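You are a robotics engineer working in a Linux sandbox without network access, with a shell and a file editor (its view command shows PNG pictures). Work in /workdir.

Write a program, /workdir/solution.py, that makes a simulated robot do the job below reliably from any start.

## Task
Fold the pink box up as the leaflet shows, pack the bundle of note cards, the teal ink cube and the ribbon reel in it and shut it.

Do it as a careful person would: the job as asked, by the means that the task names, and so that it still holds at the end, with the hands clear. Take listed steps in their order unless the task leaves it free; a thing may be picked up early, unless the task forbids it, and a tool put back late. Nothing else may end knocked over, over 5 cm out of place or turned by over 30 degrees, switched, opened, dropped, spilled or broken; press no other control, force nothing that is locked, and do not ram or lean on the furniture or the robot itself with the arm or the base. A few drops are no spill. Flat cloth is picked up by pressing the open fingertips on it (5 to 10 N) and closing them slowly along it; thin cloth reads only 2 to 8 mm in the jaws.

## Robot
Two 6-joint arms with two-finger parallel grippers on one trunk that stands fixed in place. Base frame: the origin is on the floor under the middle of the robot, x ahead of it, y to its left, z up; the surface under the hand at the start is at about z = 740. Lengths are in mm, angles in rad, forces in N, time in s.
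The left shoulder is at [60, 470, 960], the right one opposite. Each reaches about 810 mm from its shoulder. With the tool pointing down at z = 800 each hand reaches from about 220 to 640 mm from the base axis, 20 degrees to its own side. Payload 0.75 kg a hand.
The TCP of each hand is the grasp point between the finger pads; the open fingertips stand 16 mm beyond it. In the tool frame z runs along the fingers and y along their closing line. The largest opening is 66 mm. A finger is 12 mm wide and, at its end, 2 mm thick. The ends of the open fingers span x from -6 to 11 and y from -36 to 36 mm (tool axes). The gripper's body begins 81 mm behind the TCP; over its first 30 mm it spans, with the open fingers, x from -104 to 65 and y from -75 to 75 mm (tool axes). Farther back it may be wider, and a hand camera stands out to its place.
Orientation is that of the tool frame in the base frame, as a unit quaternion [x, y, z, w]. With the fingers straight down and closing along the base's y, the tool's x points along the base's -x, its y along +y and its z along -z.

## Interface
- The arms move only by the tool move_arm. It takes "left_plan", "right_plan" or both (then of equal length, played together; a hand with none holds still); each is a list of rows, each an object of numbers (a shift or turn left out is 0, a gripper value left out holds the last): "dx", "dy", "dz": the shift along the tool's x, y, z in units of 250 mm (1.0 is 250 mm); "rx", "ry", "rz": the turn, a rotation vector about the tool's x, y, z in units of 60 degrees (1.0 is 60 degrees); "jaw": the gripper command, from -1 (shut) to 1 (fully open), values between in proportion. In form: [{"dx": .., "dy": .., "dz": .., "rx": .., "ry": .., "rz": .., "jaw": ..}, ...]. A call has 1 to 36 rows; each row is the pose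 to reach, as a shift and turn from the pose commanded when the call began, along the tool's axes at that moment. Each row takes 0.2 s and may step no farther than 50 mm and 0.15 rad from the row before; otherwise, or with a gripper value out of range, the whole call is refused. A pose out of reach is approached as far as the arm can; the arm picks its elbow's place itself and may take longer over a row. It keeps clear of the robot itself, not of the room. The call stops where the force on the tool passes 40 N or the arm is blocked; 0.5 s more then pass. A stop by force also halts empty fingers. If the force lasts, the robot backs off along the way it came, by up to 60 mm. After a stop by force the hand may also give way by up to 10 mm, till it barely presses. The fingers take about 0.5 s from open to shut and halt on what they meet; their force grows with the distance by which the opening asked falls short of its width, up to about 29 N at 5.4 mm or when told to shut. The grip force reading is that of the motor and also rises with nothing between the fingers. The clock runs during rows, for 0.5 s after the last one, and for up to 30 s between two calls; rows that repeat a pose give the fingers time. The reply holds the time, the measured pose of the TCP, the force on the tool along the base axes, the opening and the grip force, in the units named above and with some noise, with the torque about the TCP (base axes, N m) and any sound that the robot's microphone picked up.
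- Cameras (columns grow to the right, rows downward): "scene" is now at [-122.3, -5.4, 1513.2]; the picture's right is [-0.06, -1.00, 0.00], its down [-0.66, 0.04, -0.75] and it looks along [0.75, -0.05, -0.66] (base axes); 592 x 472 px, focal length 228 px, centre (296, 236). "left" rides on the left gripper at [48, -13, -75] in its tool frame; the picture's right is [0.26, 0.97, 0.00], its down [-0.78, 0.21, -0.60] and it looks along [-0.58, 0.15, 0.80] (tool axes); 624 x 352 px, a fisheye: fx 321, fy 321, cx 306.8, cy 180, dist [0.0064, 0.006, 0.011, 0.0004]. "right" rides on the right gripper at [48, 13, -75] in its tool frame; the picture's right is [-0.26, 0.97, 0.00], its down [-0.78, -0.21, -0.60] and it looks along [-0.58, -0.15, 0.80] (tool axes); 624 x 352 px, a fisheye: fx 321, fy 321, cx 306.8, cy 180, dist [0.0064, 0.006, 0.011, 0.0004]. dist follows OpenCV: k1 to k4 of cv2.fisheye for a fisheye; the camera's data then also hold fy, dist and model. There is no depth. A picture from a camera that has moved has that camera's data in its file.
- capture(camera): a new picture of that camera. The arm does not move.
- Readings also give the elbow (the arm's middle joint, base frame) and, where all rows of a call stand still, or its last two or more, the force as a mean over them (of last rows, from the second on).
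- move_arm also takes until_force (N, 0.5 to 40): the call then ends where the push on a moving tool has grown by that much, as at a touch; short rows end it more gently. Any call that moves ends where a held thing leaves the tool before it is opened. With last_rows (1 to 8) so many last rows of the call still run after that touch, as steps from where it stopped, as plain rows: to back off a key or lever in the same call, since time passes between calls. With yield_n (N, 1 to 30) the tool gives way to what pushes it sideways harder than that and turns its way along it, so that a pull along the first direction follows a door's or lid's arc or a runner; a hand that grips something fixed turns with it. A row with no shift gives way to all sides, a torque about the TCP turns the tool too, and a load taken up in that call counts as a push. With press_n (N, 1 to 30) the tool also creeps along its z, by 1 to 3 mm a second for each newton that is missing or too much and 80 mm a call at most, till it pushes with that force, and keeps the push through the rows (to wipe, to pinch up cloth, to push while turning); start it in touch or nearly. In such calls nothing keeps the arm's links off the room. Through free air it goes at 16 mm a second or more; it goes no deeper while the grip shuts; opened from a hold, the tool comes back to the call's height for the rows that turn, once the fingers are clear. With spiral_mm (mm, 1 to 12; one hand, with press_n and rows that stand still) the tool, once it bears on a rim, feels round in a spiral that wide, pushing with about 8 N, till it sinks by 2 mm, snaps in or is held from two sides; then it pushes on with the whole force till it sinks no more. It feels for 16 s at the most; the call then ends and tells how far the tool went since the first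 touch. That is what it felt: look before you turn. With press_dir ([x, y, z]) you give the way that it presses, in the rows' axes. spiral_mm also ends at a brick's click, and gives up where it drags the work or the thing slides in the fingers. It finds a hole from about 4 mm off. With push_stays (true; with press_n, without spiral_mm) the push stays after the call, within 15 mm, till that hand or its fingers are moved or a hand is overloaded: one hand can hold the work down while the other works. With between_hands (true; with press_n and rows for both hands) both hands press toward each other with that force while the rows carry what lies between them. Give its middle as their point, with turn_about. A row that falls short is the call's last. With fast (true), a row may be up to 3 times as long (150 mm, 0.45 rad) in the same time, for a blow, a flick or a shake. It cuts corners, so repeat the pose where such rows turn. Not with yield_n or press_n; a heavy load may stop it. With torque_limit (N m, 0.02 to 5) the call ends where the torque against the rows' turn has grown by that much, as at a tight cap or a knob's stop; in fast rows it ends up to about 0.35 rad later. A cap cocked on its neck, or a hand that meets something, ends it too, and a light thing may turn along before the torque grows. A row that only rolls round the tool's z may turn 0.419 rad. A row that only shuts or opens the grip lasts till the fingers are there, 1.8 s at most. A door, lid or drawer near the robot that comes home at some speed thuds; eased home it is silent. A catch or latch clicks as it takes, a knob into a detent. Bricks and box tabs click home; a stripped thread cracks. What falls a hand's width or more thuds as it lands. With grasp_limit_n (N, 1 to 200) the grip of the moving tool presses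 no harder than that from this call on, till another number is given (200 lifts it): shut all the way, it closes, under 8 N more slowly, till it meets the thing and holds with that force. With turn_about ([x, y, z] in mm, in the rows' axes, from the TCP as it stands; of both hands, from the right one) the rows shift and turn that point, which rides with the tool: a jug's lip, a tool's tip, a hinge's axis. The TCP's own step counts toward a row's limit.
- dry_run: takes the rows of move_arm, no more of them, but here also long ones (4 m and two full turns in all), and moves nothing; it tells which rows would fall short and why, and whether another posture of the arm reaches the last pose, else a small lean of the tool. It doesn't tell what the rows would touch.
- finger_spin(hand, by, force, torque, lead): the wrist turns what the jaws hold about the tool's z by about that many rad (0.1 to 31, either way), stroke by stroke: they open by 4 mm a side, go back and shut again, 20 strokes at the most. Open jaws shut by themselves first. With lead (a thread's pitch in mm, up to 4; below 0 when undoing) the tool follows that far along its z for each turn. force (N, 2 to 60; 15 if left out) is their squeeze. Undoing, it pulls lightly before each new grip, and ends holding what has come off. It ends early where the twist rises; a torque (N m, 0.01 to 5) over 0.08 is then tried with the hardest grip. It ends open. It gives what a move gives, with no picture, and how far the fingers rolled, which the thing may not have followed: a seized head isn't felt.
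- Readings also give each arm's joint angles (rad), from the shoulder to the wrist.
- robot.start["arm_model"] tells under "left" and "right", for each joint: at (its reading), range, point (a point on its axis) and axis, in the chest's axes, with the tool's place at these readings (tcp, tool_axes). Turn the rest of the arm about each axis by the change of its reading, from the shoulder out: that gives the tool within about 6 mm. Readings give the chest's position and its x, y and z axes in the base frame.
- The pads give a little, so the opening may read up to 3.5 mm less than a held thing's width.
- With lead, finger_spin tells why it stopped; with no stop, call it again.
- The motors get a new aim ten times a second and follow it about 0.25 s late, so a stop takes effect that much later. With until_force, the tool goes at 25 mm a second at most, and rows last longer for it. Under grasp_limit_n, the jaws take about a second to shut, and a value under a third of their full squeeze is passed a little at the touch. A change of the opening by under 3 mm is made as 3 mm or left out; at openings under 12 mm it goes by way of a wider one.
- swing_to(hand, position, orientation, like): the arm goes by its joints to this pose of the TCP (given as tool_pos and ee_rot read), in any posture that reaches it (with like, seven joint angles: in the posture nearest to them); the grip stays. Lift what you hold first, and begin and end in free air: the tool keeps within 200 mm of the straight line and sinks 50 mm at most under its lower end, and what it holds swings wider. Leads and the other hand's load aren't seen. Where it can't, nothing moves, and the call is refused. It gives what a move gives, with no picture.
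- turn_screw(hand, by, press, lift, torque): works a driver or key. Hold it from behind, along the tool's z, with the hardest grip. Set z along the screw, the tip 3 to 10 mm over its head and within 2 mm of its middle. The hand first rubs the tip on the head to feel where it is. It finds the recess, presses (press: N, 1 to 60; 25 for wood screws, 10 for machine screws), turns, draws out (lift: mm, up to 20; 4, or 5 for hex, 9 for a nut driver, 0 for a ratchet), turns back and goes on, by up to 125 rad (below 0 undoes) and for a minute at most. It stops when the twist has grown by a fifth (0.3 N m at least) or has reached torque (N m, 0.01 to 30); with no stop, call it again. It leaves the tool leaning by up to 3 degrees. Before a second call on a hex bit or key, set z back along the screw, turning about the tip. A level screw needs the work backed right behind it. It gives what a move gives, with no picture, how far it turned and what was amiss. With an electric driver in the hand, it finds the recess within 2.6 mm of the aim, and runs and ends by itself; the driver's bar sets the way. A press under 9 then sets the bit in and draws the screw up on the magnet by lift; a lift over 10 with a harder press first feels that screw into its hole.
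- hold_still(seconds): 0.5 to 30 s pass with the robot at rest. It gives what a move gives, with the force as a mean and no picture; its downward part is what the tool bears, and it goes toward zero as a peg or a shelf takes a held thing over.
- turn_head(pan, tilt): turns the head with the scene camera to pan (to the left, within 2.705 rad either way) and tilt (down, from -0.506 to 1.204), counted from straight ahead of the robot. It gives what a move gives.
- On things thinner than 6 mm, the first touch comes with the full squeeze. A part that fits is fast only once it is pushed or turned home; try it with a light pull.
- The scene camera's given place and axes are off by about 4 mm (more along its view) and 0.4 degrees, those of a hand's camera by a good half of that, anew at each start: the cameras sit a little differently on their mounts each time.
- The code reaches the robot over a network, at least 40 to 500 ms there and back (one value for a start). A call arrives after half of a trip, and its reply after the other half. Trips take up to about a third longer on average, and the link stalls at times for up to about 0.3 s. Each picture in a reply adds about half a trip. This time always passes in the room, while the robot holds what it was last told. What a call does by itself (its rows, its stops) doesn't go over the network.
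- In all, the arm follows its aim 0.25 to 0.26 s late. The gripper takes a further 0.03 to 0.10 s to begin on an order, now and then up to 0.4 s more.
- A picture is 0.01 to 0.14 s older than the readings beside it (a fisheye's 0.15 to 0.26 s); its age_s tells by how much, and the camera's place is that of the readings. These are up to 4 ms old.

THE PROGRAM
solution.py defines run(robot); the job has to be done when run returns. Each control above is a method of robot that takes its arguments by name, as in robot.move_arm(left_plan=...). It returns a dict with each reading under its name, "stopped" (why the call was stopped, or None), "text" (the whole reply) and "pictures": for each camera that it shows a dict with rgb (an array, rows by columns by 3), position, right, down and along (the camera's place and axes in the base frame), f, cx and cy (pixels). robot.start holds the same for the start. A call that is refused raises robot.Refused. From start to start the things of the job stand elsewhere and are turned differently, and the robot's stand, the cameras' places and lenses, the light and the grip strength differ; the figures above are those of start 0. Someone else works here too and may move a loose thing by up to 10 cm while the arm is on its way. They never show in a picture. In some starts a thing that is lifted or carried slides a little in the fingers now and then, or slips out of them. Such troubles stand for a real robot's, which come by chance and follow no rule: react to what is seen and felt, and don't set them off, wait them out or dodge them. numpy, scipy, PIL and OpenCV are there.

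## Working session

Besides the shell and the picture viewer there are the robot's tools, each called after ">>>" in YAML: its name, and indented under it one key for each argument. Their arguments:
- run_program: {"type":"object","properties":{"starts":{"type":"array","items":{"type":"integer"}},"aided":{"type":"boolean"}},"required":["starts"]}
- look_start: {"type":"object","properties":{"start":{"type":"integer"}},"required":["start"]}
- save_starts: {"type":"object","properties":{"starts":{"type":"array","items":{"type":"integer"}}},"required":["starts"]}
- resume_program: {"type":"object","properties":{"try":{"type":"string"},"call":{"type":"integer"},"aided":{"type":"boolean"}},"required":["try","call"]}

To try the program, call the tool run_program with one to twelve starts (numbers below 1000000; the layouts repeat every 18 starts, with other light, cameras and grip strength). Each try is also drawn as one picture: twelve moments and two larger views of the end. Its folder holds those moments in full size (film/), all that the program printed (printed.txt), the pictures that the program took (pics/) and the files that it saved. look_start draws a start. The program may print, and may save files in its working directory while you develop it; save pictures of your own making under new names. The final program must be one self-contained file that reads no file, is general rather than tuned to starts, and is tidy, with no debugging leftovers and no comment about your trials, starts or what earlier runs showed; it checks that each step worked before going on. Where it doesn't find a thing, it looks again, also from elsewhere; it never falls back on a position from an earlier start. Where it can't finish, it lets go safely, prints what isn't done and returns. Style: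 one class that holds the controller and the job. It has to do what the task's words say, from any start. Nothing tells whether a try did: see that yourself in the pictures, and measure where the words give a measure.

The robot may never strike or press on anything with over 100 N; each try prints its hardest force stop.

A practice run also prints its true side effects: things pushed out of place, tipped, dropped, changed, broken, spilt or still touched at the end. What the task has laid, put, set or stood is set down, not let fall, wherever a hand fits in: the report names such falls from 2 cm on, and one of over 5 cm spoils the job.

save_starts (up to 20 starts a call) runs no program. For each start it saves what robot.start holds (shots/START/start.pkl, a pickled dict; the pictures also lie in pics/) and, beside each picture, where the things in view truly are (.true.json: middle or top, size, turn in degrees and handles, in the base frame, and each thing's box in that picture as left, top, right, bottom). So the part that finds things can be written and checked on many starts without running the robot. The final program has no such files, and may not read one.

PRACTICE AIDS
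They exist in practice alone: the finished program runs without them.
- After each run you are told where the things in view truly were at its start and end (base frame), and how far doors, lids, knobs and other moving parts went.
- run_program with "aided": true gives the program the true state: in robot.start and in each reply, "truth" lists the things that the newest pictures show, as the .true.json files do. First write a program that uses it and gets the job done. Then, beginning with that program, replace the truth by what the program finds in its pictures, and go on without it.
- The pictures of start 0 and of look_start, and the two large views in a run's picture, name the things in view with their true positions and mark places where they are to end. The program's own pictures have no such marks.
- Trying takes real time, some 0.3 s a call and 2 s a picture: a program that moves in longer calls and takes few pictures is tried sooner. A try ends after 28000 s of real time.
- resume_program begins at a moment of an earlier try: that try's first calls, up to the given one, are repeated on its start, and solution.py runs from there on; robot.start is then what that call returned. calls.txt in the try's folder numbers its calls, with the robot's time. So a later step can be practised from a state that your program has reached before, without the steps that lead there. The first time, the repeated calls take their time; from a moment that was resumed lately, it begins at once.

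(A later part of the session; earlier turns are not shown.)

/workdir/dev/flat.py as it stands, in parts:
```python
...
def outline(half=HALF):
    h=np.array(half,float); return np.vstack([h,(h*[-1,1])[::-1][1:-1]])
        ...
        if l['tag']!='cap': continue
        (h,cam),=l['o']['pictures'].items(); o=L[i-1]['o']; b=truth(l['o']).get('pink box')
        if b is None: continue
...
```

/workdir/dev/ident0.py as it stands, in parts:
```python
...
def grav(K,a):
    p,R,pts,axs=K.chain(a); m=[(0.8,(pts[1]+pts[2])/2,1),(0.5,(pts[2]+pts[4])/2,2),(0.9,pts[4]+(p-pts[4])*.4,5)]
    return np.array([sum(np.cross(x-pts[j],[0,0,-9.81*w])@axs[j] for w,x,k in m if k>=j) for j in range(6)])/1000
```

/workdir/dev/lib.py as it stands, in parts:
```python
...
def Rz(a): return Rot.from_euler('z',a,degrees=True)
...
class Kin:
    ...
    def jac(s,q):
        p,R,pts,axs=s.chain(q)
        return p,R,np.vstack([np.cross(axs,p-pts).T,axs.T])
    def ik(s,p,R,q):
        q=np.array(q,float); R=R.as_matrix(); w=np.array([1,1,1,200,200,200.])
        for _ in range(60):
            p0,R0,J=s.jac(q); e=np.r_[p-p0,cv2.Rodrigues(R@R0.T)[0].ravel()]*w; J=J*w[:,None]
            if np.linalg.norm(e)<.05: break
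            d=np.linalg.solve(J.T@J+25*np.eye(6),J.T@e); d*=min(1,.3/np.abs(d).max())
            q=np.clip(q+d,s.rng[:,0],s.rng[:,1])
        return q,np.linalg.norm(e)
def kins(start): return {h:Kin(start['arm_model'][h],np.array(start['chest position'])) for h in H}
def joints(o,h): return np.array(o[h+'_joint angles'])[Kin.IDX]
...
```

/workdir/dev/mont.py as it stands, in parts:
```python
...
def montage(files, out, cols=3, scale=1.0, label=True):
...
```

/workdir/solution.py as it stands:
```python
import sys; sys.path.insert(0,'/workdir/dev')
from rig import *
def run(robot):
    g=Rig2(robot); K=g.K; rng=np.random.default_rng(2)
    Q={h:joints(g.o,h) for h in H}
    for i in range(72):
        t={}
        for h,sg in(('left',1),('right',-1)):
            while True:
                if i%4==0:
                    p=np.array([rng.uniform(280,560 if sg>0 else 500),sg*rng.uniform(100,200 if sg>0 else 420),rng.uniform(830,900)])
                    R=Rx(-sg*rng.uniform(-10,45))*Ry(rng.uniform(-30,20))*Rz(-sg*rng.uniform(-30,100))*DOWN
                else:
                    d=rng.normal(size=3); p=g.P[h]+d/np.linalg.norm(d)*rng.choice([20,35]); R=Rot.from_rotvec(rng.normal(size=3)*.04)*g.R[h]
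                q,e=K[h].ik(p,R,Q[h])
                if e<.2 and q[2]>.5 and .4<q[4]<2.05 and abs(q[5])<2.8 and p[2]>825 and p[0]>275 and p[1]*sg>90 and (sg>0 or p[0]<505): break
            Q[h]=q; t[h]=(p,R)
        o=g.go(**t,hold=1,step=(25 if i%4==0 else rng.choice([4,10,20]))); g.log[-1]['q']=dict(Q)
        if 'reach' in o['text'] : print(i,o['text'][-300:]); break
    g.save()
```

View /workdir/start0/pics/000_scene.png

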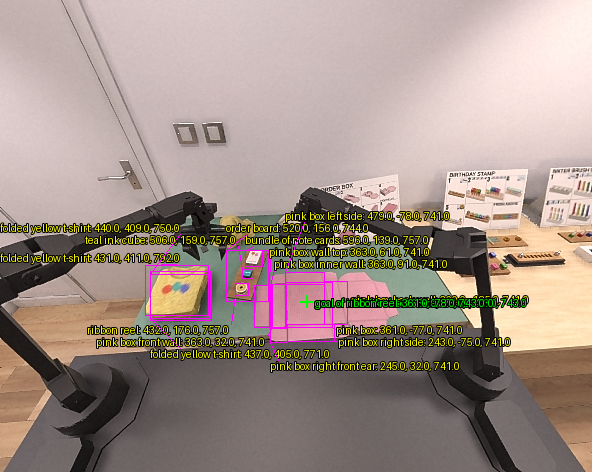

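```bash
cd /workdir; ls dev/v runs/014_start4 runs/014_start4/film runs/014_start4/pics; cat dev/ident.py dev/play.py dev/fake.py dev/mont.py; cat runs/014_start4/printed.txt | head -50
```

```text
dev/v:
a.png
b.png

runs/014_start4:
calls.txt
film
film.png
log.pkl
pics
printed.txt
solution.py

runs/014_start4/film:
00_0s.png
01_6s.png
02_18s.png
03_24s.png
04_29s.png
05_41s.png
06_47s.png
07_61s.png
08_66s.png
09_80s.png
10_102s.png
11_102s.png

runs/014_start4/pics:
000_left.json
000_left.png
000_right.json
000_right.png
000_scene.json
000_scene.png
004_right.json
004_right.png
005_left.json
005_left.png
047_right.json
047_right.png
from lib import *
from scipy.optimize import least_squares
def grav(K,a):
    p,R,pts,axs=K.chain(a); m=[(0.8,(pts[1]+pts[2])/2,1),(0.5,(pts[2]+pts[4])/2,2),(0.9,pts[4]+(p-pts[4])*.4,5)]
    return np.array([sum(np.cross(x-pts[j],[0,0,-9.81*w])@axs[j] for w,x,k in m if k>=j) for j in range(6)])/1000
np.set_printoptions(precision=2)
for st in (4,12):
  L=pickle.load(open(f'../runs/007_start{st}/log.pkl','rb')); s=pickle.load(open(f'../shots/{st}/start.pkl','rb')); K=kins(s)
  for h in H:
    P0=np.array(s[h+'_tool_pos']); R0=Rot.from_quat(s[h+'_ee_rot']); D=DOWN*R0.inv()
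    q=np.array([K[h].ik(np.array(l['o'][h+'_tool_pos']),Rot.from_quat(l['o'][h+'_ee_rot']),joints(l['o'],h))[0] for l in L])
    q=np.array([joints(l['o'],h) for l in L])
    qc=np.array([K[h].ik(P0+[0,0,5]+D.apply(l['P'][h]-P0),D*Rot.from_quat(l['R'][h]),l['q'][h])[0] for l in L])
    Js=[K[h].jac(a)[2] for a in q]; G=np.array([grav(K[h],a) for a in q])
    F=np.array([l['o'][h+'_wrist_force'] for l in L]); T=np.array([l['o'][h+'_wrist_torque'] for l in L])
    tw=[]
    for a,f in zip(q,F):
        p,R,pts,axs=K[h].chain(a); tw.append([np.cross(pts[4]-pts[j],f)@axs[j]/1000 for j in range(3)])
    tw=np.array(tw); tt=np.array([J.T@np.r_[f,t*1000] for J,f,t in zip(Js,F,T)])/1000
    e=(qc-q)*1000; dq=np.diff(qc,axis=0,prepend=qc[:1])*1000
    print(st,h)
    for j in range(3):
        A=np.c_[tw[:,j],G[:,j],np.ones(len(q))]; k=np.linalg.lstsq(A,e[:,j],rcond=None)[0]
        print('  j',j,'e = k.(tau,G,1)',k,'res',np.std(A@k-e[:,j]).round(2),'tau+-',np.median(tw[dq[:,j]>30,j]).round(2),np.median(tw[dq[:,j]<-30,j]).round(2),'G',G[:,j].min().round(1),G[:,j].max().round(1), 'corr(|tau|,|G|)',np.corrcoef(np.abs(tw[np.abs(dq[:,j])>40,j]),np.abs(G[np.abs(dq[:,j])>40,j]))[0,1].round(2))
from lib import *
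from scipy.optimize import least_squares
for st in (4,12):
  L=pickle.load(open(f'../runs/007_start{st}/log.pkl','rb')); s=pickle.load(open(f'../shots/{st}/start.pkl','rb')); K=kins(s)
  for h in H:
    P0=np.array(s[h+'_tool_pos']); R0=Rot.from_quat(s[h+'_ee_rot'])
    q=np.array([joints(l['o'],h) for l in L])
    qc0=np.array([l['q'][h] for l in L])
    Js=[K[h].jac(a)[2] for a in qc0]
    # gravity proxies: horizontal lever of elbow, wrist and tool about joints
    def grav(a):
        p,R,pts,axs=K[h].chain(a); m=[(0.8,(pts[1]+pts[2])/2,1),(0.5,(pts[2]+pts[4])/2,2),(0.9,pts[4]+(p-pts[4])*.4,5)]
        return np.array([sum(np.cross(x-pts[j],[0,0,-9.81*w])@axs[j] for w,x,k in m if k>=j) for j in range(6)])/1000
    G=np.array([grav(a) for a in q])
    def model(x):
        D=Rot.from_rotvec(x[3:6]/1000); qc=[]
        for l,J,a in zip(L,Js,qc0):
            dp=x[:3]+D.apply(l['P'][h]-P0)-(l['P'][h]-P0)
            qc.append(a+np.linalg.solve(J,np.r_[dp,x[3:6]/1000]))
        qc=np.array(qc); y=joints(s,h); out=[]
        for a,gg in zip(qc,G):
            b=np.abs(x[6:12])/1000; a=a+gg*x[12:18]/1000
            y=np.clip(y,a-b,a+b); out.append(y)
        return np.array(out),qc
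    r=least_squares(lambda x:np.r_[((model(x)[0]-q)*1000*[2,1,1,.5,.5,.5]).ravel(),x[12:]*.1],np.r_[np.zeros(6),3,16,8,2,5,2,np.zeros(6)])
    y,qc=model(r.x)
    print(st,h,'dp',r.x[:3],'dr',r.x[3:6],'expected',(DOWN*R0.inv()).as_rotvec()*1000,'play',r.x[6:12],'sag',r.x[12:],'res',np.std(y-q,0)*1000)
    ep=np.array([J[:3]@(a-b) for J,a,b in zip(Js,y,q)]); print('   pos res',ep.std(0))
    F=np.array([l['o'][h+'_wrist_force'] for l in L]); T=np.array([l['o'][h+'_wrist_torque'] for l in L])
    for nm,sg in (('F only',0),('+T',1),('-T',-1)):
        tau=np.array([J.T@np.r_[f,sg*t*1000] for J,f,t in zip(Js,F,T)])/1000
        print('   ',nm,[(round(np.polyfit((qc-q)[:,j],tau[:,j],1)[0]),round(np.corrcoef((qc-q)[:,j],tau[:,j])[0,1],2)) for j in range(6)])
"""Kinematic stand-in: checks reach and row limits of a script without the simulator."""
import sys,runpy,os,io,contextlib; sys.path.insert(0,'/workdir/dev')
from lib import *
class Fake:
    class Refused(Exception): pass
    def __init__(s,n,log=None):
        s.start=pickle.load(open(f'/workdir/shots/{n%18}/start.pkl','rb'))
        s.start['truth']=json.load(open(f'/workdir/shots/{n%18}/pics/000_scene.true.json'))['things']
        s.K=kins(s.start); s.q={h:joints(s.start,h) for h in H}; s.t=0;s.calls=0
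        s.P={h:np.array(s.start[h+'_tool_pos'])+[0,0,5] for h in H}; s.R={h:DOWN for h in H}; s.g={h:66 for h in H}
    def reply(s):
        o=dict(s.start); o['text']='t: 0'; o['t']=s.t; s.calls+=1
        for h in H:
            s.q[h],e=s.K[h].ik(s.P[h],s.R[h],s.q[h])
            o[h+'_tool_pos']=list(s.P[h]); o[h+'_ee_rot']=list(s.R[h].as_quat()); o[h+'_joint angles']=list(np.insert(s.q[h],2,0)); o[h+'_finger_gap']=s.g[h]
        return o
    def move_arm(s,**k):
        for h in H:
            rows=k.get(h+'_plan')
            if not rows: continue
            assert len(rows)<=36; P0,R0=s.P[h],s.R[h]
            for r in rows:
                p=P0+R0.apply([r[a]*250 for a in('dx','dy','dz')]); R=R0*Rot.from_rotvec([r[a]*np.radians(60) for a in('rx','ry','rz')])
                assert np.linalg.norm(p-s.P[h])<=50 and (s.R[h].inv()*R).magnitude()<=.15,(h,p-s.P[h],(s.R[h].inv()*R).magnitude())
                s.P[h],s.R[h]=p,R; s.q[h],e=s.K[h].ik(p,R,s.q[h])
                if e>1: print('SHORT',h,p,e,file=sys.stderr)
                if 'jaw' in r: s.g[h]=(r['jaw']+1)*33
            n=len(rows)
        s.t+=.2*n+.6; return s.reply()
    def capture(s,camera):
        o=s.reply(); o['pictures']={camera:s.start['pictures'][camera]}; return o
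    def hold_still(s,seconds): return s.reply()
    def turn_head(s,**k): return s.reply()
if __name__=='__main__':
    import rig; rig.Rig2.look=lambda s,h:None; rig.Rig2.save=lambda s:None
    f=Fake(int(sys.argv[1]))
    with contextlib.redirect_stdout(io.StringIO()):
        try: runpy.run_path('/workdir/solution.py')['run'](f)
        except RuntimeError as e:
            import traceback; print([ (x.lineno) for x in traceback.extract_tb(e.__traceback__) if 'solution' in x.filename],e,file=sys.stderr)
    print('fake done',f.calls,'calls',round(f.t),'s')
import sys, cv2, numpy as np
def montage(files, out, cols=3, scale=1.0, label=True):
    ims=[]
    for f in files:
        im=cv2.imread(f) if isinstance(f,str) else f
        if scale!=1: im=cv2.resize(im,None,fx=scale,fy=scale,interpolation=cv2.INTER_CUBIC if scale>1 else cv2.INTER_AREA)
        im=im.copy()
        if label and isinstance(f,str): cv2.putText(im,f[-28:],(3,12),0,0.4,(0,255,255),1)
        ims.append(im)
    h=max(i.shape[0] for i in ims); w=max(i.shape[1] for i in ims)
    rows=(len(ims)+cols-1)//cols
    M=np.zeros((rows*h,cols*w,3),np.uint8)
    for k,i in enumerate(ims):
        M[k//cols*h:k//cols*h+i.shape[0],k%cols*w:k%cols*w+i.shape[1]]=i
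    cv2.imwrite(out,M)
if __name__=='__main__':
    montage(sys.argv[4:],sys.argv[1],int(sys.argv[2]),float(sys.argv[3]))
look right [ 1.4 -2.  -1.1] [-0.6 -0.9  0.3] 89 0.04 [1.3 2.3 3.9]
look left [ 0.8 -2.6 -2.1] [-0.1 -3.3 -2.3] 96 0.03 [0.8 0.5 0.7]
hold | l [-16.5  55.9   1.7] e [ 3.5 -4.1  7.7] F [-9. 11. 13.] g0 | [411, -80, 741] -179
down | r [152.7 -42.2   1.6] e [-2.3 -2.2  3.6] F [-13.  -9.  11.] g65 | [412, -81, 741] -179
push | r [146.5 -45.2   1.7] e [ 9.5 -5.2  3.7] F [29. 12. -0.] g66 | [410, -82, 741] -180
10 | r [143.5 -48.6   1.9] e [ 6.7 -8.6 -6.4] F [17.  6. -5.] g66 | [408, -83, 741] 179
20 | r [133.  -44.6   4.9] e [ -1.7  -4.6 -12.4] F [23. 12. -7.] g66 | [403, -85, 741] 176
30 | r [127.9 -43.6   9.6] e [ -3.4  -3.6 -16.2] F [22. 14. -7.] g66 | [403, -85, 741] 176
rel | r [146.5 -43.1   4.3] e [ -5.5  -3.1 -15.7] F [20. 12. -6.] g66 | [403, -85, 741] 176
rel | r [149.3 -41.6   4.5] e [-2.7 -1.6 -5.5] F [-14.  -9.  -0.] g66 | [403, -85, 741] 176
130 | r [129.5 -44.    4. ] e [-0.5 -4.  -8. ] F [21. 11. -5.] g66 | [402, -85, 741] 175
rel | r [149.6 -40.   15. ] e [-0.4  0.   3. ] F [-20. -12.   4.] g66 | [402, -85, 741] 175
115 | r [113.4 -43.5   3.9] e [-1.6 -3.5 -8.1] F [18. 11. -6.] g66 | [402, -86, 741] 175
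rel | r [149.8 -40.5  13.3] e [-0.2 -0.5  1.3] F [-19. -11.   3.] g66 | [402, -86, 741] 175
100 | r [ 99.3 -43.8   4.1] e [-0.7 -3.8 -7.9] F [17. 10. -5.] g66 | [402, -86, 741] 175
rel | r [149.2 -39.2  14. ] e [-0.8  0.8  2. ] F [-20. -12.   2.] g66 | [402, -86, 741] 175
91 | r [ 89.7 -43.4   3.9] e [-1.3 -3.4 -8.1] F [16. 12. -6.] g66 | [402, -86, 741] 175
rel | r [150.6 -38.9  15.2] e [0.6 1.1 3.2] F [-19. -12.   4.] g66 | [402, -86, 741] 175
88 | r [ 84.8 -42.2  30.9] e [ -3.2  -2.2 -11.1] F [17. 11. -7.] g66 | [402, -86, 741] 175
rel | r [130.  -40.8  44.2] e [-0.  -0.8  2.2] F [-18. -11.   2.] g66 | [402, -86, 741] 175
80 | r [ 77.7 -42.9  30.9] e [ -2.3  -2.9 -11.1] F [16. 11. -7.] g66 | [402, -86, 741] 175
rel | r [129.8 -40.2  44. ] e [-0.2 -0.2  2. ] F [-18. -12.   1.] g66 | [402, -86, 741] 175
70 | r [ 66.9 -43.4  31.3] e [ -3.1  -3.4 -10.7] F [15. 11. -7.] g66 | [402, -86, 741] 175
rel | r [129.6 -40.8  45.3] e [-0.4 -0.8  3.3] F [-18. -12.   1.] g66 | [402, -86, 741] 175
60 | r [ 56.7 -41.7  25.7] e [-3.3 -1.7 -9.3] F [15. 10. -6.] g66 | [402, -86, 741] 175
rel | r [128.7 -39.4  43.5] e [-1.3  0.6  1.5] F [-17. -11.   2.] g66 | [403, -86, 741] 175
50 | r [ 47.5 -43.1  25.9] e [-2.5 -3.1 -9.1] F [14. 11. -6.] g66 | [403, -86, 741] 175
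rel | r [129.2 -40.9  44.1] e [-0.8 -0.9  2.1] F [-17. -10.   1.] g66 | [403, -86, 741] 175
later | r [130.4 -41.3  43.5] e [ 0.4 -1.3  1.5] F [-8. -5.  2.] g66 | [403, -86, 741] 175
later | r [130.4 -41.7  42.4] e [ 0.4 -1.7  0.4] F [-5. -4.  2.] g66 | [403, -86, 741] 175
later | r [129.7 -42.3  40.3] e [-0.3 -2.3 -1.7] F [-0.  1.  2.] g66 | [403, -86, 741] 175
```

```bash
cd /workdir/dev; cat > ident2.py <<'E'
from lib import *
from ident0 import grav
from scipy.optimize import least_squares
np.set_printoptions(precision=2)
D=[]
for run,st in (('015',10),('015',17)):
  L=pickle.load(open(f'../runs/{run}_start{st}/log.pkl','rb')); s=pickle.load(open(f'../shots/{st}/start.pkl','rb')); K=kins(s)
  L=[l for l in L if 'q' in l]
  for h in H:
    q=np.array([joints(l['o'],h) for l in L]); qc=np.array([l['q'][h] for l in L])
    # model-consistent measured joints
    qm=np.array([K[h].ik(np.array(l['o'][h+'_tool_pos']),Rot.from_quat(l['o'][h+'_ee_rot']),a)[0] for l,a in zip(L,q)])
    G=np.array([grav(K[h],a) for a in q]); e=(qc-qm)*1000; dq=np.diff(qm,axis=0,prepend=qm[:1])*1000
    print(st,h,len(L),'qm-q',np.abs(qm-q).mean(0)*1000)
    for j in range(6):
        ok=np.abs(dq[:,j])>8; sg=np.sign(dq[ok,j]); g=G[ok,j]
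        A=np.c_[np.ones(ok.sum()),g,sg,sg*np.abs(g)]; lam=np.diag([0,.5,0,.5])
        k=np.linalg.solve(A.T@A+lam,A.T@e[ok,j])
        print('  j',j,'off,sag,play0,playG',k,'res',np.std(A@k-e[ok,j]).round(2),'G',G[:,j].min().round(1),G[:,j].max().round(1),ok.sum())
E
python3 ident2.py
```

```text
10 left 72 qm-q [0.64 0.78 1.26 1.13 1.2  1.07]
  j 0 off,sag,play0,playG [0.26 0.   2.26 0.  ] res 2.07 G 0.0 0.0 61
  j 1 off,sag,play0,playG [19.36 -5.13 11.7   1.1 ] res 5.69 G 4.8 8.4 49
  j 2 off,sag,play0,playG [-19.92   7.15   6.23   0.3 ] res 4.96 G 2.4 3.5 62
  j 3 off,sag,play0,playG [ -2.12 -15.79   3.46  -3.13] res 6.29 G -0.4 0.2 66
  j 4 off,sag,play0,playG [-5.93 -2.23  2.53  4.74] res 4.64 G -0.3 0.2 67
  j 5 off,sag,play0,playG [ 1.82 -0.06  4.78 -0.  ] res 7.56 G -0.0 0.0 60
10 right 72 qm-q [0.84 0.73 0.91 1.48 0.98 1.63]
  j 0 off,sag,play0,playG [-0.24  0.    3.63  0.  ] res 2.93 G 0.0 0.0 61
  j 1 off,sag,play0,playG [-3.22 -2.76  9.34  1.61] res 7.38 G 2.2 8.1 46
  j 2 off,sag,play0,playG [13.02 -5.01  3.19  1.12] res 4.85 G 1.6 3.4 61
  j 3 off,sag,play0,playG [ 4.75  3.5   2.27 -0.02] res 6.17 G -0.4 0.2 66
  j 4 off,sag,play0,playG [ 1.97 -2.01  2.29  3.84] res 4.25 G -0.3 0.2 64
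  j 5 off,sag,play0,playG [-0.54  0.03  3.26 -0.01] res 7.53 G -0.0 0.0 70
17 left 72 qm-q [0.65 0.93 1.17 1.12 1.2  1.36]
  j 0 off,sag,play0,playG [0.5 0.  2.7 0. ] res 1.79 G 0.0 0.0 59
  j 1 off,sag,play0,playG [ 5.69 -3.8   8.43  1.61] res 5.52 G 4.8 8.4 50
  j 2 off,sag,play0,playG [-12.42   4.51  10.01  -0.76] res 4.18 G 2.4 3.5 64
  j 3 off,sag,play0,playG [-0.81 -9.66  3.07 -3.16] res 5.53 G -0.4 0.2 68
  j 4 off,sag,play0,playG [-2.25 -7.98  2.44  0.37] res 4.08 G -0.3 0.2 70
  j 5 off,sag,play0,playG [ 0.38 -0.05  3.81 -0.  ] res 6.31 G -0.0 0.0 65
17 right 72 qm-q [0.62 1.02 0.86 1.17 1.07 1.56]
  j 0 off,sag,play0,playG [0.03 0.   3.6  0.  ] res 2.52 G 0.0 0.0 61
  j 1 off,sag,play0,playG [-5.66 -2.15  8.6   1.76] res 7.88 G 2.2 8.1 46
  j 2 off,sag,play0,playG [-7.52  1.43  1.82  2.46] res 4.06 G 1.6 3.4 60
  j 3 off,sag,play0,playG [-8.04  5.28  2.97 -4.27] res 6.3 G -0.4 0.2 68
  j 4 off,sag,play0,playG [ 2.71  6.68  4.53 -2.87] res 4.29 G -0.3 0.3 63
  j 5 off,sag,play0,playG [9.13 0.02 2.37 0.  ] res 7.2 G -0.0 0.0 68
```

```bash
cd /workdir/dev; cat > ident2.py <<'E'
from lib import *
from ident0 import grav
from scipy.optimize import least_squares
np.set_printoptions(precision=2)
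for run,st in (('015',10),('015',17)):
  L=pickle.load(open(f'../runs/{run}_start{st}/log.pkl','rb')); s=pickle.load(open(f'../shots/{st}/start.pkl','rb')); K=kins(s)
  L=[l for l in L if 'q' in l]
  for h in H:
    q=np.array([joints(l['o'],h) for l in L]); qc0=np.array([l['q'][h] for l in L]); P0=np.array(s[h+'_tool_pos'])
    G=np.array([grav(K[h],a) for a in q]); dq=np.diff(q,axis=0,prepend=q[:1])*1000
    Js=[K[h].jac(a)[2] for a in qc0]
    def QC(x):
        D=Rot.from_rotvec(x[3:6]/1000)
        return np.array([a+np.linalg.solve(J,np.r_[x[:3]+D.apply(l['P'][h]-P0)-(l['P'][h]-P0),x[3:6]/1000]) for l,J,a in zip(L,Js,qc0)])
    ok=np.abs(dq)>8; sg=np.sign(dq)
    def res(x):
        e=(QC(x)-q)*1000
        m=x[6:12]*G+sg*(x[12:18]+x[18:24]*np.abs(G))
        return (e-m)*ok
    r=least_squares(lambda x:np.r_[res(x).ravel(),x[6:12]*.5,x[18:24]*.5],np.zeros(24),loss='soft_l1',f_scale=3)
    x=r.x; print(st,h,'dp',x[:3],'dr',x[3:6],'\n  sag',x[6:12],'play',x[12:18],'playG',x[18:],'res',res(x).std(0))
    if h=='right' and st==17:
        e=(QC(x)-q)*1000
        for i in range(30): print(i,dq[i].round(0),e[i].round(0),G[i,1:3], res(x)[i].round(0))
E
python3 ident2.py
```

```text
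10 left dp [ 0.44 -0.22  4.92] dr [-5.71 -3.5  -2.07] 
  sag [  0.    -3.13  -1.68 -11.34  -4.26  -0.  ] play [ 2.23  9.88 -1.39  3.    3.02  4.43] playG [-0.    1.49  2.72  0.48  2.34  0.  ] res [2.03 4.86 4.59 3.46 4.03 3.81]
10 right dp [0.81 0.32 2.32] dr [ 0.78 -8.64  0.59] 
  sag [ 0.   -4.06 -1.32 -5.46 -0.1   0.  ] play [ 3.41 11.09  8.61  3.21  2.53  4.53] playG [-0.    1.57 -0.56  0.42  4.79 -0.  ] res [2.61 5.67 4.73 4.28 3.7  6.21]
17 left dp [0.46 0.01 0.25] dr [ 0.21  1.3  -0.39] 
  sag [ -0.    -2.92  -0.51  -4.78 -10.93  -0.01] play [2.72 5.85 7.44 2.75 2.94 3.18] playG [-0.    2.06  0.12 -2.62 -1.96  0.01] res [1.42 4.54 4.07 4.41 3.5  4.86]
17 right dp [ 0.3  -0.16  1.39] dr [ 9.34 -4.11  1.74] 
  sag [-0.   -3.4  -2.33 -7.26 -2.63 -0.  ] play [ 3.42 10.08  2.71  3.38  4.55  3.25] playG [-0.    1.65  2.13 -1.37 -2.24  0.01] res [2.12 6.17 3.8  4.66 3.46 6.17]
0 [0. 0. 0. 0. 0. 0.] [ -5.  -3.   3.  12.   1. -12.] [5.32 2.77] [-0.  0.  0.  0.  0. -0.]
1 [ 82.   1.   5. -12. -35. 129.] [  5. -16.  -2.  -6.   1.  14.] [5.33 2.77] [ 2. -0. -0. -4.  5. 11.]
2 [  47.  -29.    0. -185.   14.  223.] [  3. -39. -13.  -1.   3.   1.] [5.25 2.82] [-1. -2. -0.  2. -1. -3.]
3 [ -17.    0.   68.  143.  -36. -141.] [ -8. -16.   4.  22.  -4. -25.] [5.08 2.66] [ -4.   0.   2.  18.   0. -22.]
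4 [-370.  267. -353.  435.  405. -401.] [ -4.  -2. -15.   5.   8.  -2.] [6.36 2.75] [-0. -1.  0. -0.  3.  1.]
5 [-28.  21. -66. -70.  38.  45.] [ -2.  -2. -15.  -0.   4.   6.] [6.52 2.83] [ 2. -1.  1.  0. -0.  2.]
6 [  -2.    3. -126.  -71.  115.  199.] [ -1.  -5. -15.   3.   5.   3.] [6.74 3.03] [ 0. -0.  2.  3.  1. -0.]
7 [   0.   98. -193.  -63.   60.  101.] [  1.   3. -32.  -5.  15.  11.] [7.25 3.18] [  0.   6. -15.  -5.  11.   8.]
8 [  39.   68. -253. -363.  144. -174.] [  3.  -5. -14.  -1.   2.  -1.] [7.66 3.35] [ 0. -2.  3.  1. -2.  2.]
9 [  6.   2.  97.  40. -59. -27.] [  2. -43.   1.  11.  -3.  -7.] [7.55 3.24] [-0. -0. -1.  6.  2. -3.]
10 [   9.  132. -333.  -42.  187.   81.] [  5.  -1. -20.  -0.   5.   4.] [8.1 3.4] [ 1.  3. -3.  1.  0.  1.]
11 [ -14. -106.  277.   16. -121.  -63.] [ -1. -46.   1.   5.  -6.  -2.] [7.63 3.24] [ 3.  2. -1. -0. -2.  1.]
12 [-612. -323.  720.  164. -403. -915.] [ -4. -39.   0.  -0.  -3.   3.] [5.8  2.63] [-1.  0. -2. -5.  1.  6.]
13 [-23.   0.  17.  -9. -10. -15.] [ -1. -15.  -1.  -6.  -2.   9.] [5.76 2.59] [ 3.  0. -3. -5.  2. 12.]
14 [  2. -21.   2. -49.  49.  92.] [  5. -39. -14.  -6.   6.  12.] [5.68 2.6 ] [ 0. -0. -0. -4.  1.  9.]
15 [ 12. -45.   0.  -2.  35.  68.] [  2. -42.   3.   6.   7.  -2.] [5.58 2.7 ] [-2. -4.  0.  0.  3. -5.]
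16 [  47. -557.  710.  452. -156. -712.] [  4. -23.   0.  -3.  -2.   7.] [2.49 2.47] [ 1. -1. -2. -8.  1. 11.]
17 [  40.    0.   91.   74.  -82. -108.] [ 4. -1.  3.  7. -4. -4.] [2.27 2.25] [ 1.  0.  1.  2. -0. -1.]
18 [124.  33.   3. 223. -59. -52.] [ 8.  5. -1.  5. -4. -3.] [2.43 2.23] [ 5. -1. -0. -0. -1. -0.]
19 [  -2.  -71.  -26. -157.  138.  202.] [ -4. -28. -12.   2.   5.   3.] [2.24 2.42] [-0. -7.  2.  3.  0. -1.]
20 [ 100.  331. -379. -981.  178. -571.] [  6.   1. -11.  -6.  -1.   4.] [3.83 2.25] [ 3. -3.  2. -3. -5.  7.]
21 [  -2.   46. -127.  -56.   78.   49.] [ -2.   1. -15.  -0.   5.   2.] [4.26 2.44] [ 0. -1. -2.  3.  1. -1.]
22 [ 87. -23.   0.  18.   0. 103.] [  4. -36.  -1.   3.   4.   3.] [4.21 2.51] [ 0. -4.  0. -1.  0.  0.]
23 [ 82. -80.  94. -56. -80. 115.] [  3. -31.   4.   1.  -5.   1.] [3.81 2.52] [-1. -2.  2.  4. -1. -2.]
24 [ 559.   43. -103. -262. -323. 2875.] [  7.   1. -18.  -4.   7.   8.] [4.43 2.92] [ 4. -1. -2. -1. 12.  4.]
25 [ 84.  70. -73. -52.  12.  66.] [ -0.   4. -19.   6.   5.  -8.] [4.79 2.93] [ -4.   2.  -3.  10.   1. -12.]
26 [  21.   44.   47. -126.  -33.  157.] [ 4.  5. -1. -3. -6.  9.] [4.79 2.7 ] [ 1.  4. -3.  1. -2.  6.]
27 [ -35.   -2.  -19.   79.   66. -134.] [ -6. -19. -17.  -2.   3.  -3.] [4.79 2.71] [-2.  0. -2. -4. -1.  1.]
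28 [-1138.   -52.   288.   956.   274. -3020.] [ -2.   9. -17.   1.   5.  -7.] [3.65 1.84] [  1.  38. -19.  -3.   1.  -3.]
29 [ 10.   3.  37.  63.   2. -62.] [  1. -23.   3.   5.   3.  -9.] [3.55 1.72] [-2. -0.  0.  1. -0. -6.]
```

```bash
cd /workdir/dev; cat >> ident2.py <<'E'
    e=(QC(x)-q)*1000
    F=np.array([l['o'][h+'_wrist_force'] for l in L]); T=np.array([l['o'][h+'_wrist_torque'] for l in L])
    for sgn in(1,-1):
      tau=np.array([J.T@np.r_[f,sgn*t*1000] for J,f,t in zip(Js,F,T)])/1000
      out=[]
      for j in range(6):
        A=np.c_[tau[:,j],G[:,j],np.ones(len(q))]; k=least_squares(lambda k:np.r_[A@k-e[:,j],k[1]*.1],np.zeros(3),loss='soft_l1').x
        out.append(f'{k[0]:.1f},{k[1]:.1f},{k[2]:.1f} r{np.median(np.abs(A@k-e[:,j])):.1f} t{np.median(np.abs(tau[:,j])):.2f}')
      print('   ',sgn,' | '.join(out))
E
sed -i "s/if h=='right' and st==17:/if False:/" ident2.py; python3 ident2.py; python3 - <<'E'
import pickle
L=pickle.load(open('/workdir/runs/015_start17/log.pkl','rb'))
print(L[3]['o']['text']); print(L[3]['o'].keys()); print([round(b['o']['t']-a['o']['t'],1) for a,b in zip(L,L[1:])][:30])
E
```

```text
10 left dp [ 0.44 -0.22  4.92] dr [-5.71 -3.5  -2.07] 
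  sag [  0.    -3.13  -1.68 -11.34  -4.26  -0.  ] play [ 2.23  9.88 -1.39  3.    3.02  4.43] playG [-0.    1.49  2.72  0.48  2.34  0.  ] res [2.03 4.86 4.59 3.46 4.03 3.81]
    1 -0.0,0.0,0.4 r2.3 t0.78 | -4.4,2.5,-36.6 r15.6 t0.90 | -1.7,2.0,-11.0 r3.2 t3.38 | 0.1,-16.8,-1.3 r3.5 t0.23 | 0.5,-3.3,1.1 r2.9 t2.41 | -5.0,-0.1,-0.0 r4.4 t0.04
    -1 -0.1,0.0,0.4 r2.3 t0.84 | -3.1,3.0,-40.7 r17.0 t1.18 | -1.6,2.2,-11.5 r3.1 t3.67 | 4.2,-16.9,-1.1 r2.8 t0.32 | 0.6,-3.7,1.1 r2.9 t2.55 | 4.9,-0.1,-0.0 r4.4 t0.04
10 right dp [0.81 0.32 2.32] dr [ 0.78 -8.64  0.59] 
  sag [ 0.   -4.06 -1.32 -5.46 -0.1   0.  ] play [ 3.41 11.09  8.61  3.21  2.53  4.53] playG [-0.    1.57 -0.56  0.42  4.79 -0.  ] res [2.61 5.67 4.73 4.28 3.7  6.21]
    1 -1.1,-0.0,-0.3 r2.9 t0.50 | -5.3,4.8,-39.6 r11.0 t0.85 | -2.0,-6.2,14.0 r2.9 t3.29 | 9.1,-17.4,-1.1 r3.4 t0.20 | 0.2,-4.4,0.1 r4.1 t1.90 | -7.5,-0.0,-0.8 r5.4 t0.04
    -1 -0.9,0.0,-0.3 r3.1 t0.55 | -3.7,5.4,-43.7 r10.8 t1.28 | -1.8,-6.5,14.5 r3.1 t3.35 | 8.7,-15.4,-0.6 r3.0 t0.26 | 0.7,-3.8,-0.1 r3.6 t1.88 | 7.9,-0.0,-0.8 r5.4 t0.04
17 left dp [0.46 0.01 0.25] dr [ 0.21  1.3  -0.39] 
  sag [ -0.    -2.92  -0.51  -4.78 -10.93  -0.01] play [2.72 5.85 7.44 2.75 2.94 3.18] playG [-0.    2.06  0.12 -2.62 -1.96  0.01] res [1.42 4.54 4.07 4.41 3.5  4.86]
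    1 -0.5,0.0,0.1 r2.4 t0.68 | -2.0,3.7,-44.4 r18.0 t1.14 | -1.9,1.1,-4.6 r2.7 t3.82 | 0.8,-8.8,-0.4 r2.8 t0.28 | 0.3,-11.1,-0.3 r2.9 t2.57 | -28.1,-0.0,-0.0 r3.6 t0.04
    -1 -0.5,0.0,0.1 r2.4 t0.75 | 0.4,6.5,-61.4 r15.6 t1.34 | -1.8,-0.3,-0.5 r2.8 t3.99 | 2.9,-8.2,-0.5 r2.5 t0.32 | 0.4,-11.1,-0.2 r2.8 t2.75 | 30.0,-0.0,0.0 r3.5 t0.04
17 right dp [ 0.3  -0.16  1.39] dr [ 9.34 -4.11  1.74] 
  sag [-0.   -3.4  -2.33 -7.26 -2.63 -0.  ] play [ 3.42 10.08  2.71  3.38  4.55  3.25] playG [-0.    1.65  2.13 -1.37 -2.24  0.01] res [2.12 6.17 3.8  4.66 3.46 6.17]
    1 -1.8,0.0,-0.0 r2.6 t0.56 | -3.9,5.7,-41.8 r9.9 t1.06 | -2.2,-0.2,-5.5 r2.0 t3.91 | 3.2,-17.4,-0.5 r3.5 t0.27 | 1.1,-6.9,1.1 r3.3 t2.15 | 24.3,0.1,0.8 r3.8 t0.04
    -1 -1.4,-0.0,0.0 r2.3 t0.63 | -2.6,6.0,-43.5 r10.1 t1.72 | -1.9,-0.5,-4.7 r2.1 t4.26 | 4.2,-16.4,-0.5 r3.5 t0.33 | 1.2,-7.2,0.8 r2.8 t2.37 | -24.2,0.1,0.8 r3.8 t0.04
t: 7.5
left_tool_pos: [368.7, 105.3, 862.7]
left_ee_rot: [0.555, 0.831, 0.025, -0.042]
left_wrist_force: [0.4, -1.1, 3.2]
left_wrist_torque: [-0.18, -0.26, -0.03]
left_finger_gap: 66.1
left_gripper_force: 0.0
left_joint angles: [0.878, 0.6, 0.0, 1.354, -0.024, 1.283, -0.293]
left_elbow: [200.0, 301.9, 1173.9]
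right_tool_pos: [278.1, -107.9, 841.9]
right_ee_rot: [0.126, 0.969, 0.213, -0.015]
right_wrist_force: [4.8, 7.5, 1.7]
right_wrist_torque: [-0.25, 0.33, 0.2]
right_finger_gap: 66.1
right_gripper_force: 0.2
right_joint angles: [0.92, 0.269, 0.0, 2.077, 0.518, 0.489, 0.754]
right_elbow: [143.0, -361.1, 1232.9]
left joints allow a turn about the tool's z of: [2.618, -3.316]
right joints allow a turn about the tool's z of: [2.269, -3.665]
chest position: [0.1, -0.0, 959.8]
chest axes: [[1.0, 0.0, 0.0], [0.0, 1.0, 0.0], [0.0, 0.0, 1.0]]
head pan, tilt: [-0.227, 0.799]
dict_keys(['stopped', 'text', 't', 'left_tool_pos', 'left_ee_rot', 'left_wrist_force', 'left_wrist_torque', 'left_finger_gap', 'left_gripper_force', 'left_joint angles', 'left_elbow', 'right_tool_pos', 'right_ee_rot', 'right_wrist_force', 'right_wrist_torque', 'right_finger_gap', 'right_gripper_force', 'right_joint angles', 'right_elbow', "left joints allow a turn about the tool's z of", "right joints allow a turn about the tool's z of", 'chest position', 'chest axes', 'head pan, tilt', 'truth', 'pictures'])
[1.4, 1.6, 1.7, 2.5, 1.3, 1.7, 1.7, 2.3, 1.3, 1.4, 1.3, 3.4, 2.1, 2.6, 1.3, 2.6, 1.3, 1.6, 2.7, 3.5, 1.7, 1.7, 1.7, 4.5, 2.7, 1.2, 1.3, 3.1, 2.7, 1.3]
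```

```bash
cd /workdir/dev; cat > lay.py <<'E'
from lib import *
import flat
ims=[]
for n in range(18):
    T={t['name']:t for t in json.load(open(f'../shots/{n}/pics/000_scene.true.json'))['things']}
    im=np.full((280,400,3),255,np.uint8); f=lambda p:np.int32(np.c_[(550-p[:,1])/3.3,(850-p[:,0])/3.3]*16)
    for k,t in T.items():
        if k.startswith('pink box '): continue
        c=np.array(t['centre']); 
        if k=='pink box': P=Rz(t['yaw']-180).apply(np.c_[flat.outline(),np.zeros(len(flat.outline()))])+c; col=(180,100,255)
        else:
            if 'size' not in t or 'goal' in k: continue
            s=np.array(t['size'])/2; P=Rz(t.get('yaw',0)).apply(np.array([[1,1,0],[1,-1,0],[-1,-1,0],[-1,1,0]])*s)+c; col=(0,0,0)
        cv2.polylines(im,[f(P)],True,col,1,cv2.LINE_AA,4)
    for y in(470,-470): cv2.circle(im,tuple(f(np.array([[60,y]]))[0]),int(605/3.3*16),(0,160,0),1,cv2.LINE_AA,4)
    cv2.line(im,*map(tuple,f(np.array([[234,600],[234,-800]]))),(255,0,0),1,cv2.LINE_AA,4)
    b=T['pink box']; o=T['order board']
    cv2.putText(im,f"{n} {b['centre'][:2]} {(b['yaw'])%360-180:.0f} {o['centre'][:2]}",(3,270),0,.42,(0,0,0),1)
    ims.append(im[20:])
import mont; mont.montage(ims,'v/a.png',4)
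E
python3 lay.py
```

```text
Traceback (most recent call last):
  File "/workdir/dev/lay.py", line 17, in <module>
    b=T['pink box']; o=T['order board']
                       ~^^^^^^^^^^^^^^^
KeyError: 'order board'
```

View /workdir/dev/v/a.png

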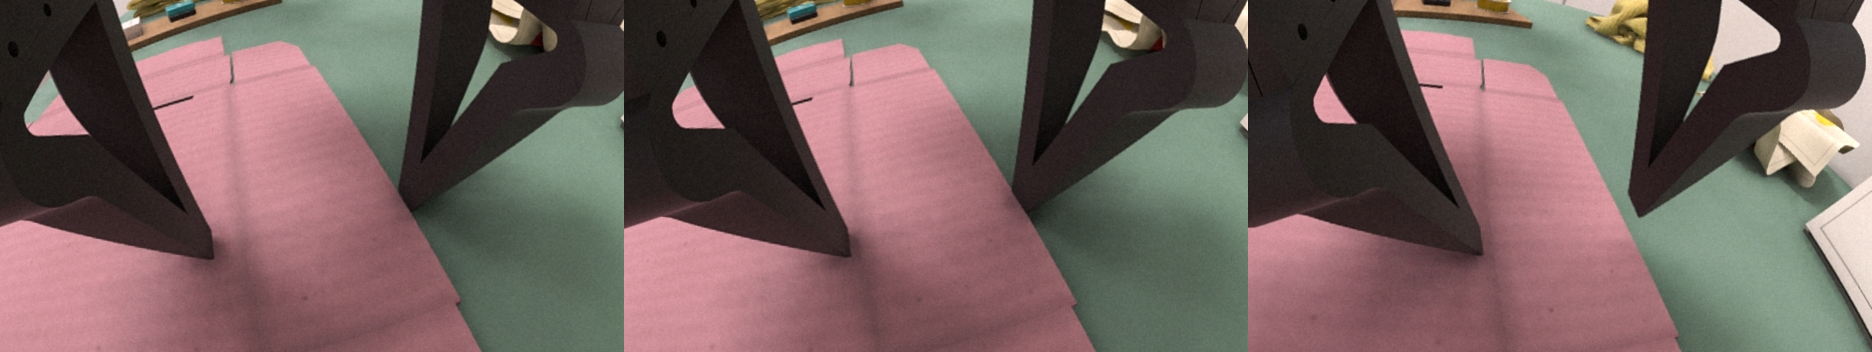

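```bash
cd /workdir/dev; python3 - <<'E'
import json,glob
for n in range(18):
    T={}
    for f in sorted(glob.glob(f'../shots/{n}/pics/*.true.json')):
        for t in json.load(open(f))['things']: T[t['name']]=t
    print(n,[(k,t['centre'][:2],t.get('yaw')) for k,t in T.items() if 'board' in k or k=='pink box'])
print(T['pink box']); print([k for k in T])
E
sed -i "s/o=T\['order board'\]/o=[t for k,t in T.items() if 'board' in k or 'ink cube' in k][0]/; s/^    T={t\['name'\]:t for t in json.*/    import glob; T={t['name']:t for f in glob.glob(f'..\/shots\/{n}\/pics\/*.true.json') for t in json.load(open(f))['things']}/" lay.py; python3 lay.py
```

```text
0 [('pink box', [361.0, -77.0], 179.0), ('order board', [520.0, 156.0], -103.0)]
1 [('pink box', [363.0, -120.0], -170.0)]
2 [('pink box', [440.0, -148.0], 170.0), ('order board', [414.0, 123.0], 89.0)]
3 [('pink box', [428.0, -132.0], -168.0), ('order board', [514.0, 123.0], 70.0)]
4 [('pink box', [409.0, -77.0], -179.0), ('order board', [425.0, 235.0], 105.0)]
5 [('pink box', [409.0, -114.0], -176.0), ('order board', [383.0, 158.0], -86.0)]
6 [('pink box', [356.0, -197.0], -149.0)]
7 [('pink box', [353.0, -170.0], -180.0)]
8 [('pink box', [418.0, -72.0], 173.0), ('order board', [411.0, 220.0], -92.0)]
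9 [('pink box', [447.0, -171.0], -166.0), ('order board', [415.0, 170.0], -89.0)]
10 [('pink box', [367.0, -301.0], 176.0), ('order board', [395.0, 78.0], -86.0)]
11 [('pink box', [363.0, -128.0], -166.0), ('order board', [469.0, 181.0], -107.0)]
12 [('pink box', [354.0, 5.0], -156.0)]
13 [('pink box', [381.0, -105.0], 169.0), ('order board', [412.0, 187.0], 107.0)]
14 [('pink box', [453.0, -196.0], -169.0), ('order board', [401.0, 141.0], -88.0)]
15 [('pink box', [379.0, -216.0], 151.0), ('order board', [438.0, 103.0], -95.0)]
16 [('pink box', [421.0, -158.0], 178.0), ('order board', [478.0, 127.0], -91.0)]
17 [('pink box', [456.0, -221.0], -167.0), ('order board', [419.0, 133.0], -107.0)]
{'name': 'pink box', 'centre': [456.0, -221.0, 741.0], 'size': [183.0, 163.0, 3.0], 'yaw': -167.0, 'tilt': 0, 'foot_top_z': [740.0, 743.0], 'box': [284, 238, 340, 283]}
['pink box', 'bundle of note cards', 'pink box inside', 'teal ink cube', 'ribbon reel', 'order board', 'folded yellow t-shirt', 'pink box right front ear', 'pink box right side', 'pink box inner wall', 'pink box front wall', 'pink box wall top', 'pink box right back ear', 'pink box back wall']
```

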